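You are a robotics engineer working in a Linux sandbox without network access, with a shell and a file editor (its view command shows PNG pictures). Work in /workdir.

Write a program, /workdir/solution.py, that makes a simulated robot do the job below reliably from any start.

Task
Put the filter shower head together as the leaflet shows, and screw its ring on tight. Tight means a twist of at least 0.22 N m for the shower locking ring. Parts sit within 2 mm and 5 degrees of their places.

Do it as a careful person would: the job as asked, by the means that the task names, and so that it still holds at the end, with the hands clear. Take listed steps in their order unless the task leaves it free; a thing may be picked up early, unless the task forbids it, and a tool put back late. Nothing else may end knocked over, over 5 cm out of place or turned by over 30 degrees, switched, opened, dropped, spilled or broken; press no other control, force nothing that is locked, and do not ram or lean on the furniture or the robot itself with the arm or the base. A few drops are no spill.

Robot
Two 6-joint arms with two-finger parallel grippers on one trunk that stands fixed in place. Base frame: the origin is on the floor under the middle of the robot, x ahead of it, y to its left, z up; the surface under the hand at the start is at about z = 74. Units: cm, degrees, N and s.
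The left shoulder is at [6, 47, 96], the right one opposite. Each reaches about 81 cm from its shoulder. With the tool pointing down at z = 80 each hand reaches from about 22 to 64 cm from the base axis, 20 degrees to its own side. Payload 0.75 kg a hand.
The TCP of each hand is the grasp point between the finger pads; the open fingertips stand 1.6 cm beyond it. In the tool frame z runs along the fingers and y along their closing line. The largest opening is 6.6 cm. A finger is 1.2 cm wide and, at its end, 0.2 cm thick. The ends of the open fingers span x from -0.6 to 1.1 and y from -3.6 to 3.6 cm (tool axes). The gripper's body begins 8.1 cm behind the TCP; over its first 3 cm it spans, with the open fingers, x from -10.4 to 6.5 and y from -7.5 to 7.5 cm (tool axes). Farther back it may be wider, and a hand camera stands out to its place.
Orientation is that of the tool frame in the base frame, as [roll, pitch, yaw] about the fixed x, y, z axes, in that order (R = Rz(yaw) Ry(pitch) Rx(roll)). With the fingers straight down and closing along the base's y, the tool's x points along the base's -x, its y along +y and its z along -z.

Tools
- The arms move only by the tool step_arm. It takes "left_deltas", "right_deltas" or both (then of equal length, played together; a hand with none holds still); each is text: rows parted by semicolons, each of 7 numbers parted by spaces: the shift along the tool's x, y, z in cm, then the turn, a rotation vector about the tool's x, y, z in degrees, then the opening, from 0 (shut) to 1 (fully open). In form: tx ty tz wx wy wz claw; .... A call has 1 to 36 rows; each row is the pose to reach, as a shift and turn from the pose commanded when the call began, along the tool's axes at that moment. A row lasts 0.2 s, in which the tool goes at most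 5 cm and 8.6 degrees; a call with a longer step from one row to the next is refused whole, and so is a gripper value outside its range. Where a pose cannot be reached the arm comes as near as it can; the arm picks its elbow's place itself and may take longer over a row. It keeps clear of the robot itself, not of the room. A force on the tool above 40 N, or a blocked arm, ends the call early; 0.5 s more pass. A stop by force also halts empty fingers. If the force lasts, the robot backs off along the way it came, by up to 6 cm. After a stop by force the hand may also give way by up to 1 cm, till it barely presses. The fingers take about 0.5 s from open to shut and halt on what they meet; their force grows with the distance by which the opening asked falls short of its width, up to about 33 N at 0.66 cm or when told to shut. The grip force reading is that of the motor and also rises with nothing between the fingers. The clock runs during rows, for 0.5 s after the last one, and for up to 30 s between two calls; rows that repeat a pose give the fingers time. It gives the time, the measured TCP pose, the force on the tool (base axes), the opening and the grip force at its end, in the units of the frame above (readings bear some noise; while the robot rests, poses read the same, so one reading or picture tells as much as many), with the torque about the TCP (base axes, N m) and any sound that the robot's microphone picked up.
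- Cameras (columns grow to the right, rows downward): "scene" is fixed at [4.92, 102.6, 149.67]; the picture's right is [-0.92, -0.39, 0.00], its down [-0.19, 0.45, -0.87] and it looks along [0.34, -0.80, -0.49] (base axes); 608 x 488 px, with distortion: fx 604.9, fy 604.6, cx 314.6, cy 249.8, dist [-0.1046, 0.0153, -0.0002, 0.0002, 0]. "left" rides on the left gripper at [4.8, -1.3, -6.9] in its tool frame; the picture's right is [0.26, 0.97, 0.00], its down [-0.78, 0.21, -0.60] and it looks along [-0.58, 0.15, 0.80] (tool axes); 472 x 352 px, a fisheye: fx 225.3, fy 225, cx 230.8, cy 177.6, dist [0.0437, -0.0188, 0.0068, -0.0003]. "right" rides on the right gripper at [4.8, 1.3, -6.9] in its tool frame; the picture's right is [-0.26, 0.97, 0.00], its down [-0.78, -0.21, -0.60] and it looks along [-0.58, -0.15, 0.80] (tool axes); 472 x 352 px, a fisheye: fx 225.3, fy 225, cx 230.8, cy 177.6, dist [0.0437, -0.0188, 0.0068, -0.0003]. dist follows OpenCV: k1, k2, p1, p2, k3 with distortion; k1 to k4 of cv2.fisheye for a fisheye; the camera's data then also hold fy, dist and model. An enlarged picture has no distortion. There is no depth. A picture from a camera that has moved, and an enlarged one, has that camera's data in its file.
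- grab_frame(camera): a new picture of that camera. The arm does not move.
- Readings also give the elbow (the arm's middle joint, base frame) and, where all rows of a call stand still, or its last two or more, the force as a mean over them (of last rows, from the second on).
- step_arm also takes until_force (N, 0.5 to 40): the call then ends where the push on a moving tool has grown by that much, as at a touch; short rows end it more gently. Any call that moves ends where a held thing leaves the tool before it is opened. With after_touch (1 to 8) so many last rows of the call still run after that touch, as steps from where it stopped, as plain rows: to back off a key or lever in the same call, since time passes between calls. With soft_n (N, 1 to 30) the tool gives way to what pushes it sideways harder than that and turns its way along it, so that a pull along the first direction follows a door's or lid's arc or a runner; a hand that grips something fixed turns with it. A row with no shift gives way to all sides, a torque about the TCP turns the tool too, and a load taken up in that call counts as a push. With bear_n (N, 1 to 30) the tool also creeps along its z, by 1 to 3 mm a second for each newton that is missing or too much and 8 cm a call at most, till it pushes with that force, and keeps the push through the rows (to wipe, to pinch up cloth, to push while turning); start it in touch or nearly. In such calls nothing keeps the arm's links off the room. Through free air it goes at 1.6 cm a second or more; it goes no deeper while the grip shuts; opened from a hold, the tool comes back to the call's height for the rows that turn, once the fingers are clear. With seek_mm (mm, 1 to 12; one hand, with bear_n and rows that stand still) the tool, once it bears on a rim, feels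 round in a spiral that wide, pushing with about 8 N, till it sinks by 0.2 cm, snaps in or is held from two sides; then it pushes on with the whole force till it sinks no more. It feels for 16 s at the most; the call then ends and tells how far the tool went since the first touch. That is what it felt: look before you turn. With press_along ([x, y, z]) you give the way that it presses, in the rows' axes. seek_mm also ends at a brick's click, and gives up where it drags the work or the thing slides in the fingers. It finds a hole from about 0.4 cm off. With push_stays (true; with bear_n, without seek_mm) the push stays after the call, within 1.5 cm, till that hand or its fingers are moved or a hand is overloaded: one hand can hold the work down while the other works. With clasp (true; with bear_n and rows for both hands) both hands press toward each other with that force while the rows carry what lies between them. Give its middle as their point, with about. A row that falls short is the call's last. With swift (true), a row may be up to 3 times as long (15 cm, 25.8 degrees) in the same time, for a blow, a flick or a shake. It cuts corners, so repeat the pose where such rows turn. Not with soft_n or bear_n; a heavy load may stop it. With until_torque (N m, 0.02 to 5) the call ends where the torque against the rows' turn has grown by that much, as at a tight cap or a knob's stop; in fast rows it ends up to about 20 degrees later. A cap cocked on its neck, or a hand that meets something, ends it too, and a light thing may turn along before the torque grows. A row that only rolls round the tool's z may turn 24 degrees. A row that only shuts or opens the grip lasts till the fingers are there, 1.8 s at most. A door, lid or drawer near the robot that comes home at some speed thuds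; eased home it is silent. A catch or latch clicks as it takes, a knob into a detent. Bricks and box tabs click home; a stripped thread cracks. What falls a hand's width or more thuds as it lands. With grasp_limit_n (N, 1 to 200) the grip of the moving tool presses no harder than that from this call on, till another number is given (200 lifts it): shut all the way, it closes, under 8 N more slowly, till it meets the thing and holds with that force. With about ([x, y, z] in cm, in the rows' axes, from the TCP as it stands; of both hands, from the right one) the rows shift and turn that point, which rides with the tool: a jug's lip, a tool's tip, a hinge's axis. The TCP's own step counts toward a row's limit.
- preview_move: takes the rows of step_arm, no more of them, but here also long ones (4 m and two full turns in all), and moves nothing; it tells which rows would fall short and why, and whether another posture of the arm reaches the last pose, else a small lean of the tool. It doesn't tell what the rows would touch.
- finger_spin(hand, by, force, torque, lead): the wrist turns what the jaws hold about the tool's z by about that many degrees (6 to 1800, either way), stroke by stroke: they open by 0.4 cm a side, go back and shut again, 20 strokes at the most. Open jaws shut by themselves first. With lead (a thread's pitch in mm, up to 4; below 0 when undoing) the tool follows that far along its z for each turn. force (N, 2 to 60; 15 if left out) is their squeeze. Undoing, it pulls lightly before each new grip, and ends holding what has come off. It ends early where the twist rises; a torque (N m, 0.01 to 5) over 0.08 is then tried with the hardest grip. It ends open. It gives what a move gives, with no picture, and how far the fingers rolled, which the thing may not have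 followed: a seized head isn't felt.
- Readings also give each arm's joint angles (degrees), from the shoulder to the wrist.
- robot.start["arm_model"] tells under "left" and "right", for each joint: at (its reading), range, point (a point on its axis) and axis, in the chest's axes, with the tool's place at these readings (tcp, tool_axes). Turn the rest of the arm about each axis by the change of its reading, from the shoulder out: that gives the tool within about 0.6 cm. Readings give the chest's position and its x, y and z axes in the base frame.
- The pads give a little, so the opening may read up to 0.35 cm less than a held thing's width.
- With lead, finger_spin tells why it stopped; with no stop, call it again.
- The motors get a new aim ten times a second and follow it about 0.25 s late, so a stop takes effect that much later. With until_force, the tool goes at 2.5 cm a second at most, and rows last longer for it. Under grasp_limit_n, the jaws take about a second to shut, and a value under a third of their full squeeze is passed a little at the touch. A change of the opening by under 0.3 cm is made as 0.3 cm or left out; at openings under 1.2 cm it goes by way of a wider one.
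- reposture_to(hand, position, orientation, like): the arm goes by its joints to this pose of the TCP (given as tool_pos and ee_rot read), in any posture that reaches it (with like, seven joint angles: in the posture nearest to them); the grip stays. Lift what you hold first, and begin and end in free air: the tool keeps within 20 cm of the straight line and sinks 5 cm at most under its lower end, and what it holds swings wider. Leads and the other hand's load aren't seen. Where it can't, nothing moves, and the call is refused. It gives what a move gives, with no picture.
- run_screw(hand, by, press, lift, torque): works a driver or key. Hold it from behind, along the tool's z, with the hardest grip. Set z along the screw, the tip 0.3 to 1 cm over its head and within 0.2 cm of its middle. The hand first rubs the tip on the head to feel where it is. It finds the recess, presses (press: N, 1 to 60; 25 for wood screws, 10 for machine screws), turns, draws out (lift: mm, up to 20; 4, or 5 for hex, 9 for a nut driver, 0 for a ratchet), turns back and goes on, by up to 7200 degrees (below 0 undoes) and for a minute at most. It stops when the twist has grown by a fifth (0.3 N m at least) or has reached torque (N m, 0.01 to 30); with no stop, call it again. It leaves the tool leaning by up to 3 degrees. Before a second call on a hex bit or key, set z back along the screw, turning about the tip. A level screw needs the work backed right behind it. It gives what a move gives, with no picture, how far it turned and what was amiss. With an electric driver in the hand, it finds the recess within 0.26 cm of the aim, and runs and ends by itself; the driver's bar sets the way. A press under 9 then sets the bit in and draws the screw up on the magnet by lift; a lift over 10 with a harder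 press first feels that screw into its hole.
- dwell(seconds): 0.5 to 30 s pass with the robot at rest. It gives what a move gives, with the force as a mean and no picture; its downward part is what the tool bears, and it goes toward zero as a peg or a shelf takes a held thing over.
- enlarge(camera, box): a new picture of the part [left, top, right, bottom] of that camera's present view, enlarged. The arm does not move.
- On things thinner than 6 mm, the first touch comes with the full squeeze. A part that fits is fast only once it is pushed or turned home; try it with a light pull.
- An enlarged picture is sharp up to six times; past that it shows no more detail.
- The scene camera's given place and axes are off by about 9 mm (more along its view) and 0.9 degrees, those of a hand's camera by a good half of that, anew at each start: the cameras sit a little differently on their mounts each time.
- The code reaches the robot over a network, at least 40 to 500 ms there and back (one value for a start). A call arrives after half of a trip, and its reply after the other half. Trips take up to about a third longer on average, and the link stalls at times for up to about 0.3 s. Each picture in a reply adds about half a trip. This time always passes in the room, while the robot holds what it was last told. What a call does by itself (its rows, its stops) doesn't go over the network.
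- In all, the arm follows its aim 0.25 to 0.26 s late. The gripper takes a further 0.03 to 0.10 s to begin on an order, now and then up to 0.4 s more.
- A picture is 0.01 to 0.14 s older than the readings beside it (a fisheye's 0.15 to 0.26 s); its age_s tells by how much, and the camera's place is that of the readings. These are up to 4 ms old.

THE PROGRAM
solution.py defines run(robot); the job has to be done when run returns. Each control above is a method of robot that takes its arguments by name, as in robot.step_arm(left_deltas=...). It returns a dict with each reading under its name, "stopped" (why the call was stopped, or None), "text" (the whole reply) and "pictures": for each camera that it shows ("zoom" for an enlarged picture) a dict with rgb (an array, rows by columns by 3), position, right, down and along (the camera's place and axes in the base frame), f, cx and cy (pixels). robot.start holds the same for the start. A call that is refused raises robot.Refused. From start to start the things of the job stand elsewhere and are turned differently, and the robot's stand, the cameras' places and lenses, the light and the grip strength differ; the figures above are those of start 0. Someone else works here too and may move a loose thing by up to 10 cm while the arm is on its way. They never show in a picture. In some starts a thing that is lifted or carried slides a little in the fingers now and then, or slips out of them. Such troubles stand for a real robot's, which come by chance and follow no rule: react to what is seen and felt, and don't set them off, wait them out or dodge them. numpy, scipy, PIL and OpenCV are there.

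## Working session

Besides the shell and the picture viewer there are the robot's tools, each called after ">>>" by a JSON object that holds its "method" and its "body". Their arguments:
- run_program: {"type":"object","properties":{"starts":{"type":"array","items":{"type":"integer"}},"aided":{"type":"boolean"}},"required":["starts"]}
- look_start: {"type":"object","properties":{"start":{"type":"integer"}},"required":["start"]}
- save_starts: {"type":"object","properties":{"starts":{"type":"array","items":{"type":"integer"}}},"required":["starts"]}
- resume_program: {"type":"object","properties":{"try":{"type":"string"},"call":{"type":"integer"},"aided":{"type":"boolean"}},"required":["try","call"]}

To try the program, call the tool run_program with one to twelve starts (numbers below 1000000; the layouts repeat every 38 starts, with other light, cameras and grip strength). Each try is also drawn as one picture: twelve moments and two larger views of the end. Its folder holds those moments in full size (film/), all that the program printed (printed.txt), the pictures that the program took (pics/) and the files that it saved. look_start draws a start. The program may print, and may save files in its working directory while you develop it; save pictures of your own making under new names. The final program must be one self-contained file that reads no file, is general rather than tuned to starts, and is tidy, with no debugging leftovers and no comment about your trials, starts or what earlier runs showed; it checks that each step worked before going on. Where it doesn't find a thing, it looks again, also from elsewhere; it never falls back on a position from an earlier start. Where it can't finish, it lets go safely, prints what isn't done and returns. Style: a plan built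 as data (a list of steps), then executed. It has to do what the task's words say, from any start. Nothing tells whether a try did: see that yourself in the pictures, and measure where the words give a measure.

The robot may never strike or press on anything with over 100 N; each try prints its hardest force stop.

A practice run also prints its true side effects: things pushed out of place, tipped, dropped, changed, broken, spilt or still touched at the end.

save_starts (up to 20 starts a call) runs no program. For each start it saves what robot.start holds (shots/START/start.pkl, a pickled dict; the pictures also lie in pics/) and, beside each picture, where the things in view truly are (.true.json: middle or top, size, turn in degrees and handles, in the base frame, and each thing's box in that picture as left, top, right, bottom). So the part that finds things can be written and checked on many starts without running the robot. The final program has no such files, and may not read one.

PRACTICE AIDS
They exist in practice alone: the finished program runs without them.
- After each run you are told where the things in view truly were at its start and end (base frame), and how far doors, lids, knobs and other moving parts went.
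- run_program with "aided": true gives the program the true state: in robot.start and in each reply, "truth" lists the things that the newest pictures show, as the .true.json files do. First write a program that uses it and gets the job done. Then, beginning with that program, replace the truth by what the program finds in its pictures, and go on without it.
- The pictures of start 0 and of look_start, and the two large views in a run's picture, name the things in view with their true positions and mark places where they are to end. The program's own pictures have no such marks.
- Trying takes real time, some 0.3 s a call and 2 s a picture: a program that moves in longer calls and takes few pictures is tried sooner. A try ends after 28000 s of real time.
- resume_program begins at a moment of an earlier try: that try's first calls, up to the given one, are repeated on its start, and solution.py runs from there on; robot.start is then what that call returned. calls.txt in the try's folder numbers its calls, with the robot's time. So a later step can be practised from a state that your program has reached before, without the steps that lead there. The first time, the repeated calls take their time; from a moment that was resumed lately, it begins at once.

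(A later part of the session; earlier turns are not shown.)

View /workdir/runs/043_start33/film.png

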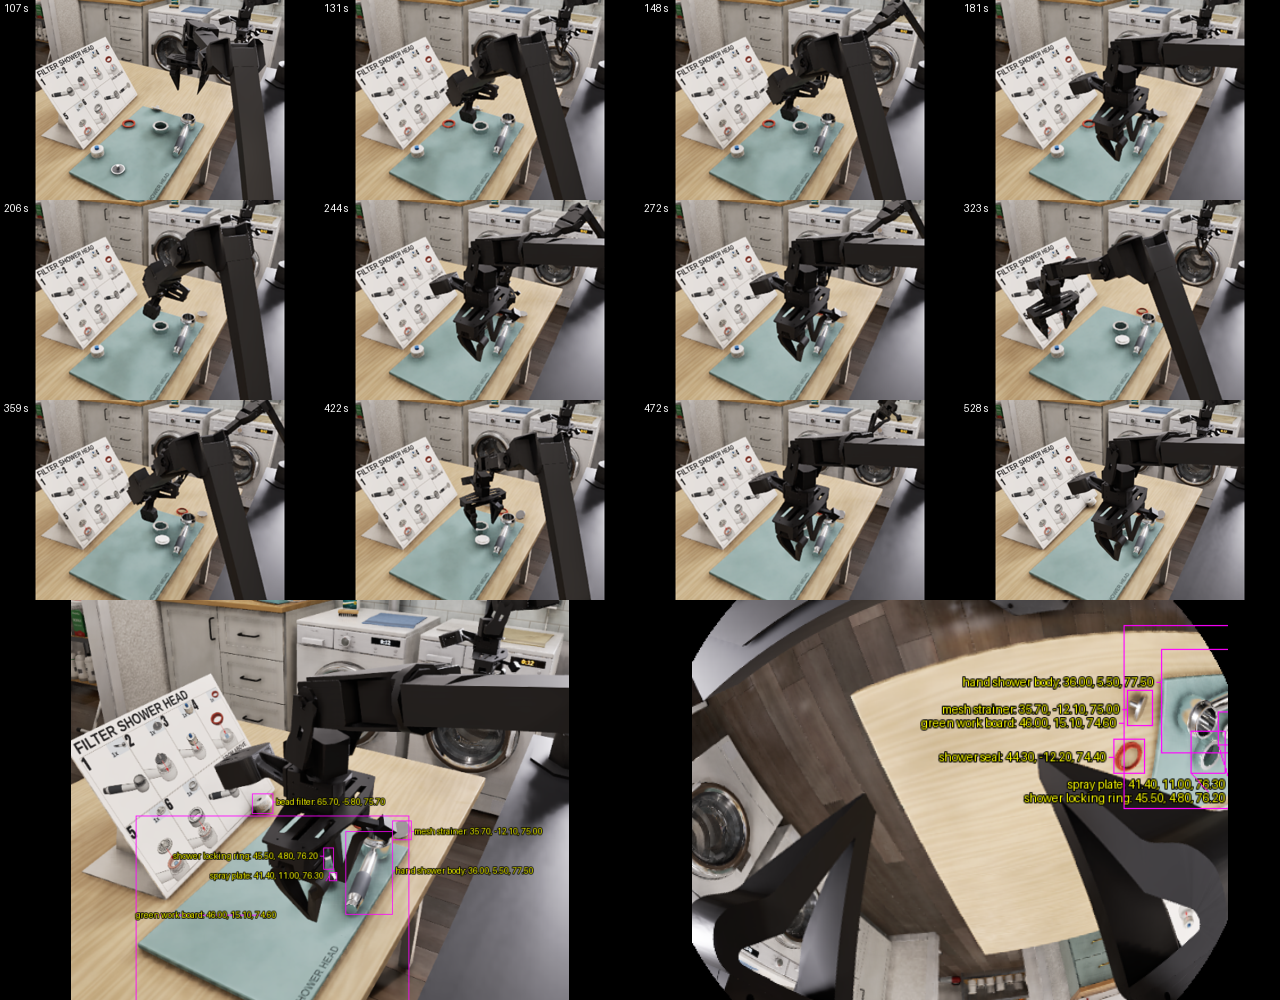

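```bash
cd /workdir && ls && wc -l src/*.py && cat src/c_vision.py
```

```text
big.py
cs.py
cs2.py
data.py
dev.py
e1.py
e10.py
e11.py
e2.py
e3.py
e4.py
e5.py
e6.py
e7.py
e8.py
e9.py
ed.py
exp_base.py
fits.pkl
kin0.py
lay.py
mc.py
mc0.txt
mc1.txt
mc2.txt
mc3.txt
mk.py
mont.py
o1.txt
o2.txt
pics
rp.py
runs
shots
shw.py
solution.py
src
src_029
src_032
src_039
st.py
start0
t1.py
t10.py
t11.py
t12.py
t13.py
t14.py
t15.py
t16.py
t17.py
t18.py
t19.py
t2.py
t20.py
t21.py
t22.py
t23.py
t24.py
t25.py
t26.py
t27.py
t28.py
t29.py
t3.py
t30.py
t31.py
t32.py
t33.py
t34.py
t35.py
t36.py
t37.py
t38.py
t39.py
t4.py
t40.py
t41.py
t42.py
t43.py
t44.py
t45.py
t46.py
t47.py
t48.py
t49.py
t5.py
t50.py
t51.py
t52.py
t6.py
t7.py
t8.py
t9.py
tr.sh
views_filter.pkl
views_strainer.pkl
views_up.pkl
vis0.py
x1.py
x2.py
x3.py
x4.py
x5.py
x6.py
xs1.py
xs10.py
xs11.py
xs12.py
xs13.py
xs2.py
xs3.py
xs4.py
xs5.py
xs6.py
xs7.py
xs8.py
xs9.py
   98 src/a_geom.py
  213 src/b_arm.py
  364 src/c_vision.py
  363 src/d_plan.py
  572 src/e_job.py
  128 src/z_dev.py
 1738 total
# ------------------------------------------------------------------ seeing

@dataclass
class Shape:
    """A round thing; z runs along its axis, from its main top face."""
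    circles: list           # sharp edges: (radius, z)
    solids: list            # what blocks the view: (inner radius, outer radius, lowest z, highest z)

    @property
    def radius(self):
        return max(solid[1] for solid in self.solids)

    @property
    def foot(self):
        return min(solid[2] for solid in self.solids)

    @property
    def top(self):
        return max(solid[3] for solid in self.solids)

    @property
    def middle(self):
        return (self.foot + self.top) / 2

    def upturned(self, circles):
        """The shape upside down, with the edges that show best then."""
        return Shape(circles, [(inner, outer, -top, -bottom) for inner, outer, bottom, top in self.solids])


SHAPES = {
    "strainer": Shape([(2.07, -0.04), (2.07, -0.42), (1.8, 0), (0.5, 1.3), (0.38, 1.44)],
                      [(0, 2.07, -0.42, -0.04), (0, 0.5, 0, 1.3), (0, 0.38, 0, 1.44)]),
    "filter": Shape([(2.1, -0.04), (2.1, -2.18), (0.7, 0.81), (0.615, 0.95), (0.7, 0)],
                    [(0, 2.1, -2.18, -0.04), (0, 0.7, 0, 0.81), (0, 0.615, 0, 0.95), (0, 2, -2.22, -2)]),
    "seal": Shape([(2.53, -0.02), (2.53, -0.21), (1.83, -0.08), (1.855, -0.77)],
                  [(1.83, 2.53, -0.21, -0.08), (1.93, 2.53, -0.1, -0.02), (1.855, 2.14, -0.77, -0.21),
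                   (1.95, 2.1, -0.8, 0)]),
    "plate": Shape([(2.555, -0.15), (2.54, -0.29), (0.705, 0.925), (0.547, 1.1), (0.706, 0)],
                   [(0, 2.54, -0.29, -0.15), (0, 2.3, -0.2, 0), (0, 0.705, 0, 0.925), (0, 0.547, 0, 1.1),
                    (0, 1.7, -0.7, -0.2)]),
    "ring": Shape([(2.89, 0), (2.165, 0), (2.12, -0.29), (2.93, -1.91)],
                  [(2.165, 2.89, -0.2, 0), (2.12, 2.89, -0.29, -0.06), (2.6, 2.93, -1.91, -0.3),
                   (2.65, 2.85, -1.96, 0)]),
    "body": Shape([(2.15, -0.1), (2.25, 0), (2.46, 0), (2.55, -0.12), (2.81, -1.2), (2.9, -1.36)],
                  [(2.15, 2.55, -1.2, -0.12), (2.25, 2.46, -0.12, 0), (2.15, 2.89, -4.6, -1.36)]),
}
UNDERSIDES = {
    "strainer": [(2.07, 0.42), (2.07, 0.04)],
    "filter": [(2.1, 2.18), (2.1, 0.04), (0.55, 2.22)],
    "seal": [(2.545, 0.14), (2.14, 0.68), (1.835, 0.75), (1.83, 0.08)],
    "plate": [(2.555, 0.26), (1.82, 0.46), (1.7, 0.7)],
    "ring": [(2.93, 1.93), (2.6, 1.91), (2.125, 0.27), (2.9, 0.04)],
}
PARTS = tuple(UNDERSIDES)
UPTURNED = {name: "upturned " + name for name in PARTS}
SHAPES |= {UPTURNED[name]: SHAPES[name].upturned(UNDERSIDES[name]) for name in PARTS}
HANDLE_END, HANDLE_AXIS = 18.0, -2.3
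TABLE, BOARD_TOP = 74.0, 75.2
PLATFORM_EDGE, PLATFORM_TOP = 18.3, 83.0
BOARD_HALF = np.array([14.0, 22.0])
CELL = 0.25
SMOOTH = 0.1
GROUND = np.dstack(np.meshgrid(np.arange(6, 80, CELL), np.arange(-50, 50, CELL), indexing="ij"))


def finger_corners(opening, side, back=-1.0):
    """A finger as a wedge in the tool frame: four corners at its tip, four farther back."""
    tip = np.array([[0.87, 0.0, 1.6], [-0.13, 0.0, 1.6], [0.87, 0.17, 1.6], [-0.13, 0.17, 1.6]])
    flare = np.array([[0.2, 0.12, -1], [-0.33, 0.08, -1], [0.2, 0.44, -1], [-0.33, 0.44, -1]])
    return (np.vstack([tip, tip + flare * (1.6 - back)]) + (0, opening / 2, 0)) * (1, side, 1)


def gradients(image):
    return cv2.Sobel(image, -1, 1, 0, scale=1 / 8), cv2.Sobel(image, -1, 0, 1, scale=1 / 8)


def edge_tensor(image):
    """Per pixel: the edge's direction as a doubled angle (two values), and its energy."""
    gx, gy = gradients(image)
    return np.dstack([(gx * gx - gy * gy).sum(2), 2 * (gx * gy).sum(2), (gx * gx + gy * gy).sum(2)])


def sample(image, pixels):
    grid = pixels.reshape(-1, pixels.shape[-2], 2).astype(np.float32)
    return cv2.remap(image, grid, None, cv2.INTER_LINEAR).reshape(pixels.shape[:-1] + image.shape[2:])


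class View:
    """An enlarged picture and the pose of its camera."""

    def __init__(self, picture, camera):
        self.rgb, self.camera = picture["rgb"], camera
        self.f, self.middle = picture["f"], np.array([picture["cx"], picture["cy"]]) - 0.5
        lab = cv2.cvtColor(self.rgb.astype(np.float32) / 255, cv2.COLOR_RGB2Lab)
        self.lab = cv2.GaussianBlur(lab, (0, 0), 0.8)
        self.tint = self.lab[..., 1:] / (self.lab[..., :1] + 16)
        self.tensor = edge_tensor(self.lab * np.float32([1, 1.5, 1.5]))
        self.free = np.zeros(self.rgb.shape[:2], np.uint8)
        self.free[3:-3, 3:-3] = 1
        self.cover = []

    @property
    def eye(self):
        return self.camera[:3, 3]

    def pixels(self, points):
        v = (points - self.eye) @ self.camera[:3, :3]
        return self.f * v[..., :2] / np.maximum(v[..., 2:], 0.1) + self.middle

    def from_above(self, image, height):
        """A picture's values over GROUND."""
        return sample(image, self.pixels(np.dstack([GROUND, np.full(GROUND.shape[:2], height)])))

    def mask_fingers(self, tool, opening):
        for side in (-1, 1):
            corners = self.pixels(apply(tool, finger_corners(opening, side, -4)))
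            hull = cv2.convexHull(np.round(corners).astype(np.int32))
            cv2.fillConvexPoly(self.free, hull, 0)
            cv2.polylines(self.free, [hull], True, 0, 6)
        return self

    def hidden(self, points, shape, T):
        """Which points the shape at T hides from the camera."""
        local, eye = apply(inv(T), points), apply(inv(T), self.eye)
        slope = (eye - local)[:, :2] / (eye - local)[:, 2:]
        nearest = -(local[:, :2] * slope).sum(1) / (slope * slope).sum(1)
        out = np.zeros(len(points), bool)
        for inner, outer, bottom, top in shape.solids:
            low, high = np.maximum(bottom - local[:, 2], 0), top - local[:, 2]
            least, first, last = (norm(local[:, :2] + slope * rise[:, None], axis=1)
                                  for rise in (np.clip(nearest, low, high), low, high))
            out |= (high > low + 0.004) & (least < outer - 0.004) & (np.maximum(first, last) > inner + 0.004)
        return out

    def outline(self, shape, T, count=72):
        """Points on the edges that the camera can see, and the edges' directions there."""
        points, along = [], []
        for radius, z in shape.circles:
            a = np.linspace(0, 2 * np.pi, count if radius > 1.2 else count // 2, endpoint=False)
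            points.append(np.c_[radius * np.cos(a), radius * np.sin(a), 0 * a + z])
            along.append(np.c_[-np.sin(a), np.cos(a), 0 * a])
        points, along = apply(T, np.vstack(points)), np.vstack(along) @ T[:3, :3].T
        seen = ~np.any([self.hidden(points, *thing) for thing in [(shape, T)] + self.cover], axis=0)
        return points[seen], along[seen]

    def nearest_edges(self, points, along, reach):
        """For each point: its normal in the picture, the way to the best edge, and how good that is."""
        at = self.pixels(points)
        normal = unit(self.pixels(points + 0.01 * along) - at)[:, ::-1] * (1, -1)
        offsets = np.arange(-reach - 1.0, reach + 2.0)
        line = at[:, None] + normal[:, None] * offsets[:, None]
        tensor = sample(self.tensor, line)
        nx, ny = normal.T[:, :, None]
        energy = np.maximum(tensor[..., 0] * (nx * nx - ny * ny) + tensor[..., 1] * 2 * nx * ny, 0)
        before, here, after = (np.sqrt(energy[:, i:len(offsets) - 2 + i]) for i in range(3))
        way = offsets[1:-1] + 0.5 * (before - after) / np.minimum(before - 2 * here + after, -1e-6)
        way = np.clip(way, -2 * reach, 2 * reach)
        worth = energy[:, 1:-1] / (tensor[:, 1:-1, 2] + 4) * np.exp(-2 * (way / reach) ** 2)
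        worth *= (here >= before) & (here > after) & (sample(self.free, line)[:, 1:-1] > 0)
        chosen = np.arange(len(points)), worth.argmax(1)
        return normal, way[chosen], worth[chosen]

    def snap(self, edges, T, reaches, stiffness, firm=0.0):
        """Move T till edges(T) lie on the picture's edges, keeping its axis so firmly; gives it and a score."""
        score, axis = 0.0, T[:3, 2]
        for reach in reaches:
            points, along = edges(T)
            free = sample(self.free, self.pixels(points)[None])[0] > 0 if len(points) else []
            if np.sum(free) < 20:
                return T, 0.0
            points, along = points[free], along[free]
            normal, way, worth = self.nearest_edges(points, along, reach)
            at, lever = self.pixels(points), np.radians(points - T[:3, 3])
            moves = list(np.eye(3)) + [np.cross(axis, lever) for axis in np.eye(3)]
            A = np.array([((self.pixels(points + 1e-3 * m) - at) * normal).sum(1) / 1e-3 for m in moves])
            lean = np.r_[0, 0, 0, np.degrees(np.cross(T[:3, 2], axis))]
            pull = np.repeat([0, firm], 3)
            step = np.linalg.solve((A * worth) @ A.T + np.diag(stiffness + pull), (A * worth) @ way + pull * lean)
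            T = pose(T[:3, 3] + step[:3], twist(step)[:3, :3] @ T[:3, :3])
            score = worth.sum() / max(len(worth), 0.5 * len(free))
        return T, score

    def scan(self, shape, guess, spread, depths, tilts):
        """Poses around the guess, best first, by sliding the outline over the picture's edges."""
        cell, ray, distance = 0.08, unit(guess[:3, 3] - self.eye), norm(guess[:3, 3] - self.eye)
        plane = stood(pose(guess[:3, 3]), -ray)
        half, whole = int(3.4 / cell), int((3.4 + spread) / cell)
        x, y = np.meshgrid(*[np.arange(-whole, whole + 1) * cell] * 2)
        grid = self.pixels(apply(plane, np.dstack([x, y, 0 * x])))
        soft = cv2.GaussianBlur(self.lab, (0, 0), 0.4 * cell * self.f / distance)
        tensor = edge_tensor(sample(soft, grid) * np.float32([1, 1.5, 1.5]))
        field = tensor[..., :2] / (tensor[..., 2:] + 16) * sample(self.free, grid)[..., None]

        def flat(points):
            way = points - self.eye
            return way @ plane[:3, :2] / (way @ ray)[:, None] * distance / cell

        found = []
        leans = [turn("z", a) @ turn("x", t) @ turn("z", -a) for t in tilts for a in range(0, 360, 45)]
        for T in [guess @ lean for lean in leans] or [guess]:
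            points, along = self.outline(shape, T, 120)
            for depth in depths if len(points) else ():
                at = flat(points + depth * ray)
                tx, ty = unit(flat(points + depth * ray + 0.01 * along) - at).T
                column, row = np.clip(np.round(at).astype(int) + half, 0, 2 * half).T
                stencil = np.zeros((2 * half + 1, 2 * half + 1, 2), np.float32)
                np.add.at(stencil, (row, column), np.c_[ty * ty - tx * tx, -2 * tx * ty])
                _, score, _, peak = cv2.minMaxLoc(cv2.matchTemplate(field, stencil, cv2.TM_CCORR))
                spot = apply(plane, np.r_[np.add(peak, half - whole) * cell, 0])
                place = self.eye + (spot - self.eye) * (1 + depth / distance)
                found.append((score / len(points), pose(place, T[:3, :3])))
        return [T for _, T in sorted(found, key=lambda entry: -entry[0])]

    def locate(self, shape, guess, spread, depths, tilts=(), firm=0.0, possible=lambda T: True):
        """The shape's pose near the guess, and the share of its edges that the picture shows."""
        starts = list(filter(possible, self.scan(shape, guess, spread, depths, ())))[:3]
        if tilts:
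            starts += list(filter(possible, self.scan(shape, guess, spread, depths, tilts)))[:5]
        fits = [self.snap(lambda T: self.outline(shape, T), start, (6, 5, 4, 3, 3, 2, 2, 2),
                          np.repeat([5, 0.002], 3), firm) for start in starts]
        return max((fit for fit in fits if possible(fit[0])), default=(guess, 0.0),
                   key=lambda fit: fit[1] - 0.003 * min(angle(fit[0][:3, 2], guess[:3, 2]), 10))

    def looks_like(self, name, T):
        """Only the seal is red, only the filter has a blue knob, and the strainer and the plate are smooth below."""
        a = np.linspace(0, 2 * np.pi, 24)

        def around(image, radius, z):
            points = np.c_[radius * np.cos(a), radius * np.sin(a), 0 * a + z]
            return sample(image, self.pixels(apply(T, points))[None])[0]

        top = 0.7 if name in PARTS else SHAPES[name].top
        red, blue = np.median(around(self.tint, 2, 0)[:, 0]) > 0.3, np.median(around(self.tint, 0.25, top)[:, 1]) < -0.25
        if name in (UPTURNED["strainer"], UPTURNED["plate"]):
            if np.mean([around(self.tensor, radius, top)[:, 2] > 4 for radius in np.arange(0.3, 1.3, 0.1)]) > SMOOTH:
                return False
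        return red if "seal" in name else not red and blue == (name == "filter")


def finger_edges(opening):
    """Points on the open fingers' silhouettes (tool frame), their directions and each finger's middle."""
    points, along, middles = [], [], []
    for side in (-1, 1):
        corner = finger_corners(opening, side)
        for a, b, count in ((2, 6, 24), (0, 1, 16), (1, 5, 24)):
            points.append(corner[a] + np.linspace(0.1, 0.9, count)[:, None] * (corner[b] - corner[a]))
            along += [unit(corner[b] - corner[a])] * count
            middles += [corner.mean(0)] * count
    return np.vstack(points), np.array(along), np.array(middles)


def find_fingers(view, opening):
    """The tool's pose in a view whose camera is given in the tool frame, and how well it fits."""
    points, along, middles = finger_edges(opening)
    at = view.pixels(points)
    out = unit(view.pixels(points + 0.01 * along) - at)[:, ::-1] * (1, -1)
    out *= np.sign(((at - view.pixels(middles)) * out).sum(1))[:, None]
    light = np.log(np.maximum(view.lab[..., 0], 0) + 15)
    across = np.arange(-2, 2.01, 0.1)
    fits = []
    for depth in np.arange(-3.3, 3.4, 0.3):
        shifts = apply(pose(axes=view.camera[:3, :3]), [(x, y, depth) for x in across for y in across])
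        at = view.pixels(points + shifts[:, None])
        score = np.minimum(sample(light, at + 4 * out) - sample(light, at - 4 * out), 0.6).mean(1)
        fits.append((pose(shifts[score.argmax()]), score.max()))
    T, score = best(fits)
    for reaches, turning in (((8, 5, 3), 1e5), ((5, 4, 3, 3, 3, 3, 3), 0.05)):
        T, score = view.snap(lambda T: (apply(T, points), along @ T[:3, :3].T), T, reaches, np.repeat([5, turning], 3))
    return T, score


def handle_edges(T, eye):
    """Points on the silhouette of the body's handle, which lies along -x, and their directions."""
    x = np.linspace(4.5, 15, 40)
    radius = np.interp(x, (4, 7, 9.8, 10, 15), (0.9, 1.05, 1.15, 1.28, 1.3))
    axis = apply(T, np.c_[-x, 0 * x, 0 * x + HANDLE_AXIS])
    aside = radius[:, None] * unit(np.cross(T[:3, 0], axis - eye))
    return np.vstack([axis + aside, axis - aside]), np.tile(T[:3, 0], (2 * len(x), 1))


def find_handle(view, cup):
    """The body's pose with the way that its handle points, and how well that fits."""
    reach = max(2, round(0.4 * view.f / norm(cup[:3, 3] - view.eye)))
    poses = [pose(cup[:3, 3]) @ turn("z", yaw) for yaw in np.arange(0, 360, 0.75)]
    return best((T, view.nearest_edges(*handle_edges(T, view.eye), reach)[2].mean()) for T in poses)


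def ring_gap(view, ring):
    """How far the ring's top seems to stand over the spray plate."""
    view.cover = [(SHAPES["ring"], ring)]
    return max(np.arange(0.2, 1.6, 0.04),
               key=lambda gap: view.nearest_edges(*view.outline(SHAPES["plate"], raised(ring, -gap)), 2)[2].mean())


def inside_board(board, points):
    """How far inside the board's edge points lie."""
    local = (np.asarray(points)[..., :2] - board[:2, 3]) @ board[:2, :2]
    return (BOARD_HALF - abs(local)).min(-1)


def board_edges(T, eye):
    """Points on the board's silhouette and their directions."""
    points, along = [], []
    for axis, side in product((0, 1), (-1, 1)):
        edge = np.zeros((60, 3))
        side_shows = side * apply(inv(T), eye)[axis] > BOARD_HALF[axis]
        edge[:, axis] = side * (BOARD_HALF[axis] - (0 if side_shows else 0.1))
        edge[:, 1 - axis] = np.linspace(-0.95, 0.95, 60) * BOARD_HALF[1 - axis]
        edge[:, 2] = (TABLE - BOARD_TOP) * side_shows
        points.append(apply(T, edge))
        along += [T[:3, 1 - axis]] * 60
    return np.vstack(points), np.array(along)


def find_board(view):
    """The pose of the green board's top, and how well it fits."""
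    seen = view.from_above(view.free, BOARD_TOP) > 0
    redness = view.tint[..., 0]
    level = np.percentile(view.from_above(redness, BOARD_TOP)[seen], 8)
    green = np.clip((level + 0.17 - redness) / 0.17, 0, 1) * (view.lab[..., 0] > 15)
    field = np.clip(view.from_above(green, BOARD_TOP) - 0.65, -0.2, 0.2) * seen
    patch = GROUND[:160, :220] - GROUND[80, 110]
    fits = []
    for yaw in range(-15, 16, 3):
        stencil = np.where(inside_board(turn("z", yaw), patch) > 0, 1, 0).astype(np.float32)
        _, score, _, (column, row) = cv2.minMaxLoc(cv2.matchTemplate(field, stencil, cv2.TM_CCORR))
        fits.append((shift(*GROUND[row + 80, column + 110], BOARD_TOP) @ turn("z", yaw), score))
    sketch = copy(view)
    sketch.tensor = edge_tensor(np.dstack([16 * green] * 3))
    return sketch.snap(lambda T: board_edges(T, view.eye), best(fits)[0],
                       (40, 40, 24, 24, 16, 12, 9, 6, 4, 3, 3, 2), np.full(6, 0.2))


def find_spots(view, board, count=12):
    """Places where something round stands out from the board and the table, clearest first."""
    tint, seen = view.from_above(view.tint, BOARD_TOP), view.from_above(view.free, BOARD_TOP) > 0
    inside = inside_board(board, GROUND)
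    ahead = abs((GROUND - board[:2, 3]) @ board[:2, 0])
    on, off = seen & (inside > 2), seen & (inside < -2) & (ahead < BOARD_HALF[0])
    if not (on.any() and off.any()):
        return []
    green, wood = np.median(tint[on], axis=0), np.median(tint[off], axis=0)
    share = np.clip((tint - green) @ (wood - green) / norm(wood - green) ** 2, inside < -1.8, inside < 1.0)
    light = np.log(view.from_above(view.lab[..., 0], BOARD_TOP) + 16)
    detail = np.minimum(0.4 * abs(light - cv2.GaussianBlur(light, (0, 0), 2)), 0.06)
    odd = np.minimum(norm(tint - green - share[..., None] * (wood - green), axis=2) + detail, 0.12) * seen

    x, y = np.meshgrid(*[np.arange(-5.5, 5.6, CELL)] * 2)
    radius, bearing = np.hypot(x, y), np.degrees(np.arctan2(y, x))

    def sectors(inner, outer):
        kernels = [(radius > inner) & (radius < outer) & ((bearing - start) % 360 < 45) for start in range(0, 360, 45)]
        return np.sort([cv2.filter2D(odd, -1, np.float32(kernel / kernel.sum())) for kernel in kernels], axis=0)

    score = sectors(1.2, 2.8)[:4].mean(0) - sectors(3.8, 5.5)[2:6].mean(0)
    score *= np.where(ahead < BOARD_HALF[0] + 3.5, 1, 0.4) * (inside > -16) * seen
    score[GROUND[..., 0] < PLATFORM_EDGE - 1] = 0
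    spots = []
    while len(spots) < count and score.max() > 0.02:
        spots.append(np.r_[GROUND[np.unravel_index(score.argmax(), score.shape)], BOARD_TOP])
        score[norm(GROUND - spots[-1][:2], axis=2) < 3.8] = 0
    return spots
```

```bash
cd /workdir && cat src/d_plan.py
```

```text
# ---------------------------------------------------------------- planning

LEAFLET_LEAN = np.radians(28)
UPRIGHT_REACH = 56.5
IMPOSSIBLE = 100
MEETING = (44, 0, 95)


@dataclass
class Handling:
    """How a thing is gripped and where it goes; heights are those of its main top face over the rim."""
    tip: tuple              # where the fingertips go, in the thing's frame
    width: float
    approach: float         # opening on the way to it
    squeeze: float
    tilt: float = 0         # how far the hand may lean from its axis when it is put in
    release: float = 0      # height at which it is let go
    seat: float = 0         # height at which it ends
    pad: float = 0.3        # where on the pads it lies, along the tool's x
    wall: float = 0         # radius of its wall, if it is pinched by that


HANDLING = {
    "strainer": Handling((0, 0, 0.3), 1.0, 2.6, 20, 12, -1.7, -3.58),
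    "filter": Handling((0, 0, 0.2), 1.4, 3.0, 20, 32, -1.1, -1.27),
    "seal": Handling((0, 0, -0.5), 0.75, 2.2, 12, 22, 1.1, 0.3, wall=2.1),
    "plate": Handling((0, 0, 0.25), 1.4, 3.0, 20, 32, 1.3, 0.6),
    "ring": Handling((0, 0, -1.3), 5.9, 6.6, 33, 32, 1.25, 1.5, pad=0.15),
    "upturned strainer": Handling((0, 0, -0.4), 4.1, 5.8, 20),
    "upturned filter": Handling((0, 0, 0.7), 4.2, 5.8, 20),
    "upturned seal": Handling((0, 0, 0.25), 0.55, 2.2, 12, wall=2.1),
    "upturned plate": Handling((0, 0, -0.4), 5.1, 6.6, 20),
    "upturned ring": Handling((0, 0, 0.65), 5.9, 6.6, 33, pad=0.15),
    "seated ring": Handling((0, 0, -1.3), 5.9, 6.6, 22, pad=0.15),
    "neck": Handling((0, 0, -0.55), 5.1, 6.6, 10),
    "body": Handling((-5.5, 0, HANDLE_AXIS - 1.5), 2.3, 5.2, 33),
    "handle": Handling((-14.0, 0, HANDLE_AXIS - 1.5), 2.6, 5.6, 33),
}


def hand_balls(tool, opening):
    """The hand as balls: middles in the base frame and radii; the first two are the fingertips."""
    fingers = [(x, side * (opening / 2 + out), z, r)
               for x, out, z, r in ((0.35, -0.1, 1.1, 0.5), (0.3, -0.1, 0.2, 0.9), (0.2, 0.1, -1.2, 1.3),
                                    (0.1, 0.4, -3.2, 1.8), (0, 0.3, -5.8, 2.1)) for side in (-1, 1)]
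    rail = [(0, y, -10.4, 2.3) for y in (-5.4, -2.7, 0, 2.7, 5.4)]
    rest = [(5, 0, -8.3, 2.4), (-4.5, 0, -11, 2.6), (-8, 0, -10.8, 2.7), (0, 0, -15, 3.6), (0, 0, -20, 3.8)]
    balls = np.array(fingers + rail + rest)
    return apply(tool, balls[:, :3]), balls[:, 3]


def posts(name, T):
    """A thing as upright cylinders: x, y, radius, top."""
    shape = SHAPES[name]
    out = [(*T[:2, 3], shape.radius, T[2, 3] + shape.top + shape.radius * norm(T[:2, 2]) / 2)]
    if name == "body":
        out += [(*(T[:2, 3] - x * T[:2, 0]), 1.4, T[2, 3] + HANDLE_AXIS + 1.3)
                for x in np.linspace(3.5, HANDLE_END - 1, 10)]
    return np.array(out)


def room_between(ones, others):
    return (norm(ones[:, None, :2] - others[:, :2], axis=2) - ones[:, None, 2] - others[:, 2]).min()


def gap_beyond(sideways, upward):
    """Distance from a solid that ends at a side and at a top."""
    return np.hypot(np.maximum(sideways, 0), np.maximum(upward, 0)) + np.minimum(np.maximum(sideways, upward), 0)


def excess(value):
    return max(value, 0.0)


def grip_pose(name, T, spin, tilt):
    how = HANDLING[name]
    corner = 0.5 * np.sin(np.radians(tilt))
    tip = T @ shift(*how.tip) @ turn("z", spin) @ shift(corner, how.wall, abs(corner))
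    return tip @ turn("y", -tilt) @ FINGERS_DOWN @ shift(-how.pad, 0, -1.6)


def part_of(name):
    return name.removeprefix("upturned ")


def lean_needed(arm, points):
    """About how far the hand has to lean outward to reach points on the board."""
    return 2.5 * np.maximum(arm.reach(points) - UPRIGHT_REACH, 0)


class World:
    """Where things are believed to be, and the choice of grips and places."""

    def __init__(self, left, right):
        self.left, self.right = left, right
        self.board = None
        self.things = {}
        self.seated = {}
        self.fallen = set()
        self.kept_free = None
        self.missed_grips = []

    def body_shape(self, *more):
        """The body with the parts that are seated in it, and with some more."""
        heights = {"body": 0, **self.seated, **{name: HANDLING[name].seat for name in more}}
        layers = [(SHAPES[name], up) for name, up in heights.items()]
        return Shape([(radius, z + up) for shape, up in layers for radius, z in shape.circles],
                     [(*solid[:2], solid[2] + up, solid[3] + up) for shape, up in layers for solid in shape.solids])

    def unseated(self):
        return [name for name in PARTS if name not in self.seated]

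    def sides(self, name):
        """The names under which a thing may be found: one that has fallen may lie upside down."""
        part = part_of(name)
        return [part, UPTURNED[part]] if part in PARTS and part in self.fallen else [name]

    def forget(self, name):
        for side in self.sides(name):
            self.things.pop(side, None)

    def ground(self, point):
        return np.interp(inside_board(self.board, point), (-2.5, 0.5), (TABLE, BOARD_TOP))

    def lean_at(self, point):
        """How far a thing can lean by itself at a place; on the board's edge it may tip over toward the table."""
        return 42 if -3.5 < inside_board(self.board, point) < 1 else 8

    def resting(self, name, place):
        return shift(*place[:2], self.ground(place) - SHAPES[name].foot)

    def can_lie(self, name, T):
        """Whether a thing can rest at a pose, neither sunk into anything nor in the air."""
        if name != "body" and self.in_cup(T):
            return HANDLING[name].seat - 0.9 < T[2, 3] - self.things["body"][2, 3] < 4.5
        return -1.2 < T[2, 3] - self.resting(name, T[:3, 3])[2, 3] < 2.2

    def obstacles(self, *but):
        return np.vstack([posts(name, T) for name, T in self.things.items() if name not in but] + [np.zeros(4)])

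    def board_grid(self, step, beside=()):
        """Points on the board, and on the table at some distances from its right edge."""
        x, y = (np.arange(3 - half, half - 2.9, step) for half in BOARD_HALF)
        return apply(self.board, [(a, b, 0) for a in x for b in np.r_[y, -BOARD_HALF[1] - np.array(beside)]])

    # -- how good a pose of the hand is

    def crowding(self, tool, opening, obstacles):
        """A penalty for a hand that comes near anything."""
        middle, radius = hand_balls(tool, opening)
        z = middle[:, 2]
        sideways = norm(middle[:, None, :2] - obstacles[:, :2], axis=2) - obstacles[:, 2]
        things = gap_beyond(sideways, z[:, None] - obstacles[:, 3]).min(1) - radius
        ground = z - np.where(inside_board(self.board, middle) > -radius, BOARD_TOP, TABLE) - radius
        ground[:4] += (1.2, 1.2, 0.8, 0.8)
        beyond = (middle[:, :2] - self.board[:2, 3]) @ self.board[:2, 0] - BOARD_HALF[0]
        leaflet = (z - TABLE) * np.sin(LEAFLET_LEAN) - (beyond - 1.5) * np.cos(LEAFLET_LEAN) - radius
        platform = gap_beyond(middle[:, 0] - PLATFORM_EDGE, z - PLATFORM_TOP) - radius
        gaps = things, ground, leaflet + 0.3 * np.maximum(1 - leaflet, 0), 0.6 * platform
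        return 10 * sum(excess(1.2 - gap.min()) ** 2 for gap in gaps)

    def effort(self, arm, tool, opening, obstacles):
        """How awkward it is for the arm to come to this pose along the tool's axis."""
        strain = arm.strain(tool) or arm.strain(backed(tool, 8))
        if strain > 0:
            return IMPOSSIBLE + strain
        spin = arm.solve(tool)[5]
        misses = sum(side == arm.side and norm(step_between(tool, T) / (2, 2, 2, 15, 15, 40)) < 1
                     for side, T in self.missed_grips)
        return 3 * misses + abs(spin) / 80 + abs(spin - arm.joints[5]) / 240 + sum(
            self.crowding(backed(tool, by), width, obstacles) / 2 for by, width in ((0, opening), (3.5, FULL_OPENING)))

    def viewpoint(self, arm, point, distance):
        """A pose near the arm's present one from which its camera looks steeply down on a point."""
        outward = np.degrees(np.arctan2(*(point - SHOULDER[arm.side])[1::-1]))
        obstacles, options = self.obstacles(), []
        for tilt, spin in product((0, 12, 24, 36), range(0, 360, 15)):
            axes = turn("z", outward) @ turn("y", -tilt) @ turn("z", spin) @ FINGERS_DOWN
            tool = backed(pose(point) @ axes, distance)
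            slant = angle((tool @ arm.mount)[:3, 3] - point, UP)
            cost = IMPOSSIBLE * arm.strain(tool) + self.crowding(tool, FULL_OPENING, obstacles)
            options.append((cost + excess(slant - 22) / 5 + tilt / 30 + norm(arm.solve(tool) - arm.joints) / 100, tool))
        return cheapest(options)[1]

    # -- the parts

    def set_down(self, arm, name, in_hand, place, obstacles):
        """The cheapest way to bring a held part to a place: its cost and its pose there."""
        options = [place @ turn("z", spin) for spin in range(0, 360, 15)]
        return cheapest((self.effort(arm, T @ inv(in_hand), HANDLING[name].approach, obstacles), T) for T in options)

    def put_in(self, arm, name, in_hand, slack=0):
        """Like set_down, for the part's place in the body."""
        how = HANDLING[name]
        place = raised(self.things["body"], how.release)
        cost, T = self.set_down(arm, name, in_hand, place, self.obstacles(name, "body"))
        return cost + IMPOSSIBLE * (angle(in_hand[:3, 2], -UP) > how.tilt + slack), T

    def free_places(self, name):
        """Free places for a part, each with the cost of taking it from there and putting it in."""
        cup = self.things.get("body") if self.kept_free is None else self.kept_free
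        obstacles, limit, options = self.obstacles(name), HANDLING[name].tilt - 4, []
        arms = [self.right]
        if cup is not None:
            obstacles = np.vstack([obstacles, posts("body", cup)])
            arms += [self.left] * int(lean_needed(self.left, cup[:3, 3]) < limit)
        for point in self.board_grid(1.5, beside=(5.5, 7)):
            T, inside = self.resting(name, point), inside_board(self.board, point)
            room, lean = room_between(posts(name, T), obstacles), min(lean_needed(arm, point) for arm in arms)
            if room > 1.5:
                footing = excess(5.5 - abs(inside)) + 2 * (inside < 0)
                options.append((excess(3.5 - room) ** 2 + footing + (lean / 8 if lean < limit else 10 + lean / 2), T))
        return sorted(options, key=lambda option: option[0])

    def put_aside(self, arm, name, in_hand, places):
        """Like set_down, for the best of some places."""
        lean, obstacles = angle(in_hand[:3, 2], -UP), self.obstacles(name)
        choice, tried = (2 * IMPOSSIBLE, None), []
        for onward, place in places:
            if onward > choice[0] - 1 or len(tried) > 30:
                break
            if lean_needed(arm, place[:3, 3]) < lean + 3 and all(apart(place, other) > 3.5 for other in tried):
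                tried.append(place)
                cost, T = self.set_down(arm, name, in_hand, place, obstacles)
                choice = cheapest([choice, (cost + onward, T)])
        return choice

    def choose_grip(self, arms, name):
        """The cost, arm, spin and tilt with which to take a part; on the cup, its wall is pinched where it is high."""
        how, T = HANDLING[name], self.things[name]
        obstacles = self.obstacles(name, "body") if self.in_cup(T) else self.obstacles(name)
        places, options = self.free_places(name), []

        def effort(arm, spin, tilt):
            low = how.wall * (norm(T[2, :2]) - (T @ turn("z", spin))[2, 1]) if self.in_cup(T) else 0
            return self.effort(arm, grip_pose(name, T, spin, tilt), how.approach, obstacles) + 30 * low

        for arm, tilt in product(arms, (0, 10, 20, 30, 37, 44, 50, 56, 62, -10, -20)):
            cost, spin = cheapest((effort(arm, spin, tilt), spin) for spin in range(0, 360, 15))
            if cost < IMPOSSIBLE and name in PARTS:
                in_hand = inv(grip_pose(name, np.eye(4), 0, tilt))
                onward = self.put_in(arm, name, in_hand)[0] if self.kept_free is None else IMPOSSIBLE
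                cost += onward if onward < 10 else 10 + self.put_aside(arm, name, in_hand, places)[0]
            options.append((cost + abs(tilt) / 8 + excess(tilt - 30) / 2, arm, spin, tilt))
        return cheapest(options)

    def choose_meeting(self, giver, taker, held, name, in_hand):
        """How two hands meet for one to take a part from the other's far side: the giver's pose, the taker's spin."""
        facing, options = stood(pose(MEETING), unit(SHOULDER[giver.side] - SHOULDER[taker.side])), []
        for own, spin in product(range(0, 360, 15), range(0, 360, 30)):
            T = facing @ turn("z", own)
            giving, taking = T @ inv(in_hand), grip_pose(name, T @ turn("x", 180), spin, 0)
            ones, sizes = hand_balls(giving, HANDLING[held].width)
            others, radii = hand_balls(taking, HANDLING[name].approach)
            gap = (norm(ones[:, None] - others, axis=2) - radii - sizes[:, None]).min()
            cost = 10 * excess(3 - gap) + sum(IMPOSSIBLE * arm.strain(T, roll=150) + norm(arm.solve(T)[3:]) / 100
                                              for arm, T in ((giver, giving), (taker, taking)))
            options.append((cost, giving, spin))
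        return cheapest(options)[1:]

    def lies_cocked(self, name):
        """Whether a part that is as wide as the cup's neck lies on it a little aslant."""
        T = self.things.get(name)
        return name in ("seal", "plate") and T is not None and self.in_cup(T) and angle(T[:3, 2], UP) < 12

    def neck(self, name):
        """The cup's rim, as judged from a part that lies cocked on it."""
        return pose(self.things[name][:3, 3] - (HANDLING[name].seat + 0.2) * UP)

    def choose_centring(self, arms, name):
        """The grip on the cup's neck that closes along the slope of a cocked part."""
        slope = np.degrees(np.arctan2(*self.things[name][1::-1, 2]))
        neck, obstacles = self.neck(name), self.obstacles(name, "body")
        return cheapest((self.effort(arm, grip_pose("neck", neck, spin, tilt), FULL_OPENING, obstacles) + abs(tilt) / 8,
                         arm, spin, tilt)
                        for arm, spin, tilt in product(arms, slope + np.array([-90, 90, -70, 70]), range(-20, 21, 10)))

    # -- the body

    def choose_hold(self, body):
        """The left hand's grip on the handle, clear of the right hand as that turns over the cup."""
        ring = raised(body, HANDLING["ring"].seat - 0.8)
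        turning = [hand_balls(grip_pose("ring", ring, spin, 0), FULL_OPENING) for spin in range(0, 360, 20)]
        others, sizes = (np.concatenate(column) for column in zip(*turning))
        options = []
        for spin, tilt in product((0, 180), range(-30, 31, 10)):
            tool = grip_pose("handle", body, spin, tilt)
            middle, radius = hand_balls(tool, HANDLING["handle"].width)
            gap = (norm(middle[:, None] - others, axis=2) - sizes - radius[:, None]).min()
            cost = self.effort(self.left, tool, HANDLING["handle"].approach, np.zeros((1, 4)))
            options.append((cost + excess(3.2 - gap) ** 2 + abs(tilt) / 30, self.left, spin, tilt))
        return cheapest(options)

    def lie(self, body, slack=0):
        """How badly the body would lie at a pose for being filled."""
        cup, grip = body[:3, 3], apply(body, HANDLING["handle"].tip)
        stretch = self.right.reach(cup) - UPRIGHT_REACH
        cup_inside, grip_inside = inside_board(self.board, [cup, grip])
        if max(stretch, 3.6 - cup_inside, -grip_inside) > slack:
            return IMPOSSIBLE
        return (excess(stretch + 2) + excess(self.left.reach(cup) - 57) / 3 + excess(self.left.reach(grip) - 52) / 2
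                + excess(5.5 - cup_inside) ** 2 / 2 + excess(2.5 - grip_inside))

    def body_lies_well(self):
        """Whether the body may stay where it is; one that is being filled is judged more mildly."""
        body = self.things["body"]
        slack, cost = (2, 16) if self.seated else (0.8, 8)
        return self.lie(body, slack) < IMPOSSIBLE and self.choose_hold(body)[0] < cost

    def in_cup(self, T):
        return "body" in self.things and apart(T, self.things["body"]) < 2.5

    def check_seat(self, name):
        """Note a part as seated if it has sunk into the bore or lies level on top of it; tells whether it has."""
        how, T, cup = HANDLING[name], self.things[name], self.things["body"]
        height = T[2, 3] - cup[2, 3]
        if name not in PARTS:
            return False
        if how.seat < 0:
            home = apart(T, cup) < 1.5 and height < how.release + 0.6
        else:
            home = apart(T, cup) < 1.2 and height < how.seat + 0.7 and angle(T[:3, 2], UP) < 3.5
        if home:
            del self.things[name]
            self.seated[name] = how.seat
        return home

    def rooms(self, body):
        """How far each loose part is from the body at a pose."""
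        outline = posts("body", body)
        return {name: room_between(outline, posts(name, T)) for name, T in self.things.items() if not self.in_cup(T)}

    def in_the_way(self, body):
        return [name for name, room in self.rooms(body).items() if room < 1.4]

    def choose_carry(self, arms, target):
        """The grip with which to carry the body to a pose."""
        obstacles = self.obstacles("body", *self.in_the_way(target))
        return cheapest((sum(self.effort(arm, grip_pose("body", T, spin, tilt), HANDLING["body"].approach, obstacles)
                             for T in (self.things["body"], target)) + abs(tilt) / 20, arm, spin, tilt)
                        for arm, spin, tilt in product(arms, (0, 180), range(-30, 31, 10)))

    def choose_lie(self):
        """The cost and pose of the best place for the body."""
        body, options = self.things["body"], []
        points = self.board_grid(1.0)
        for point, yaw in product(points[self.right.reach(points) < UPRIGHT_REACH], range(-180, 1, 10)):
            T = self.resting("body", point) @ turn("z", yaw)
            cost = self.lie(T) + apart(T, body) / 20 + angle(T[:3, 0], body[:3, 0]) / 90
            if cost < IMPOSSIBLE:
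                options.append((cost + sum(4 if room < 1.4 else excess(3 - room) ** 2
                                           for room in self.rooms(T).values()), T))
        choice, tried = (IMPOSSIBLE, body), []
        for cost, T in sorted(options, key=lambda option: option[0]):
            if cost > choice[0] - 1 or len(tried) > 60:
                break
            if all(apart(T, other) > 2.5 or angle(T[:3, 0], other[:3, 0]) > 15 for other in tried):
                tried.append(T)
                cost += self.choose_hold(T)[0] + self.choose_carry((self.left, self.right), T)[0]
                choice = cheapest([choice, (cost, T)])
        return choice
```

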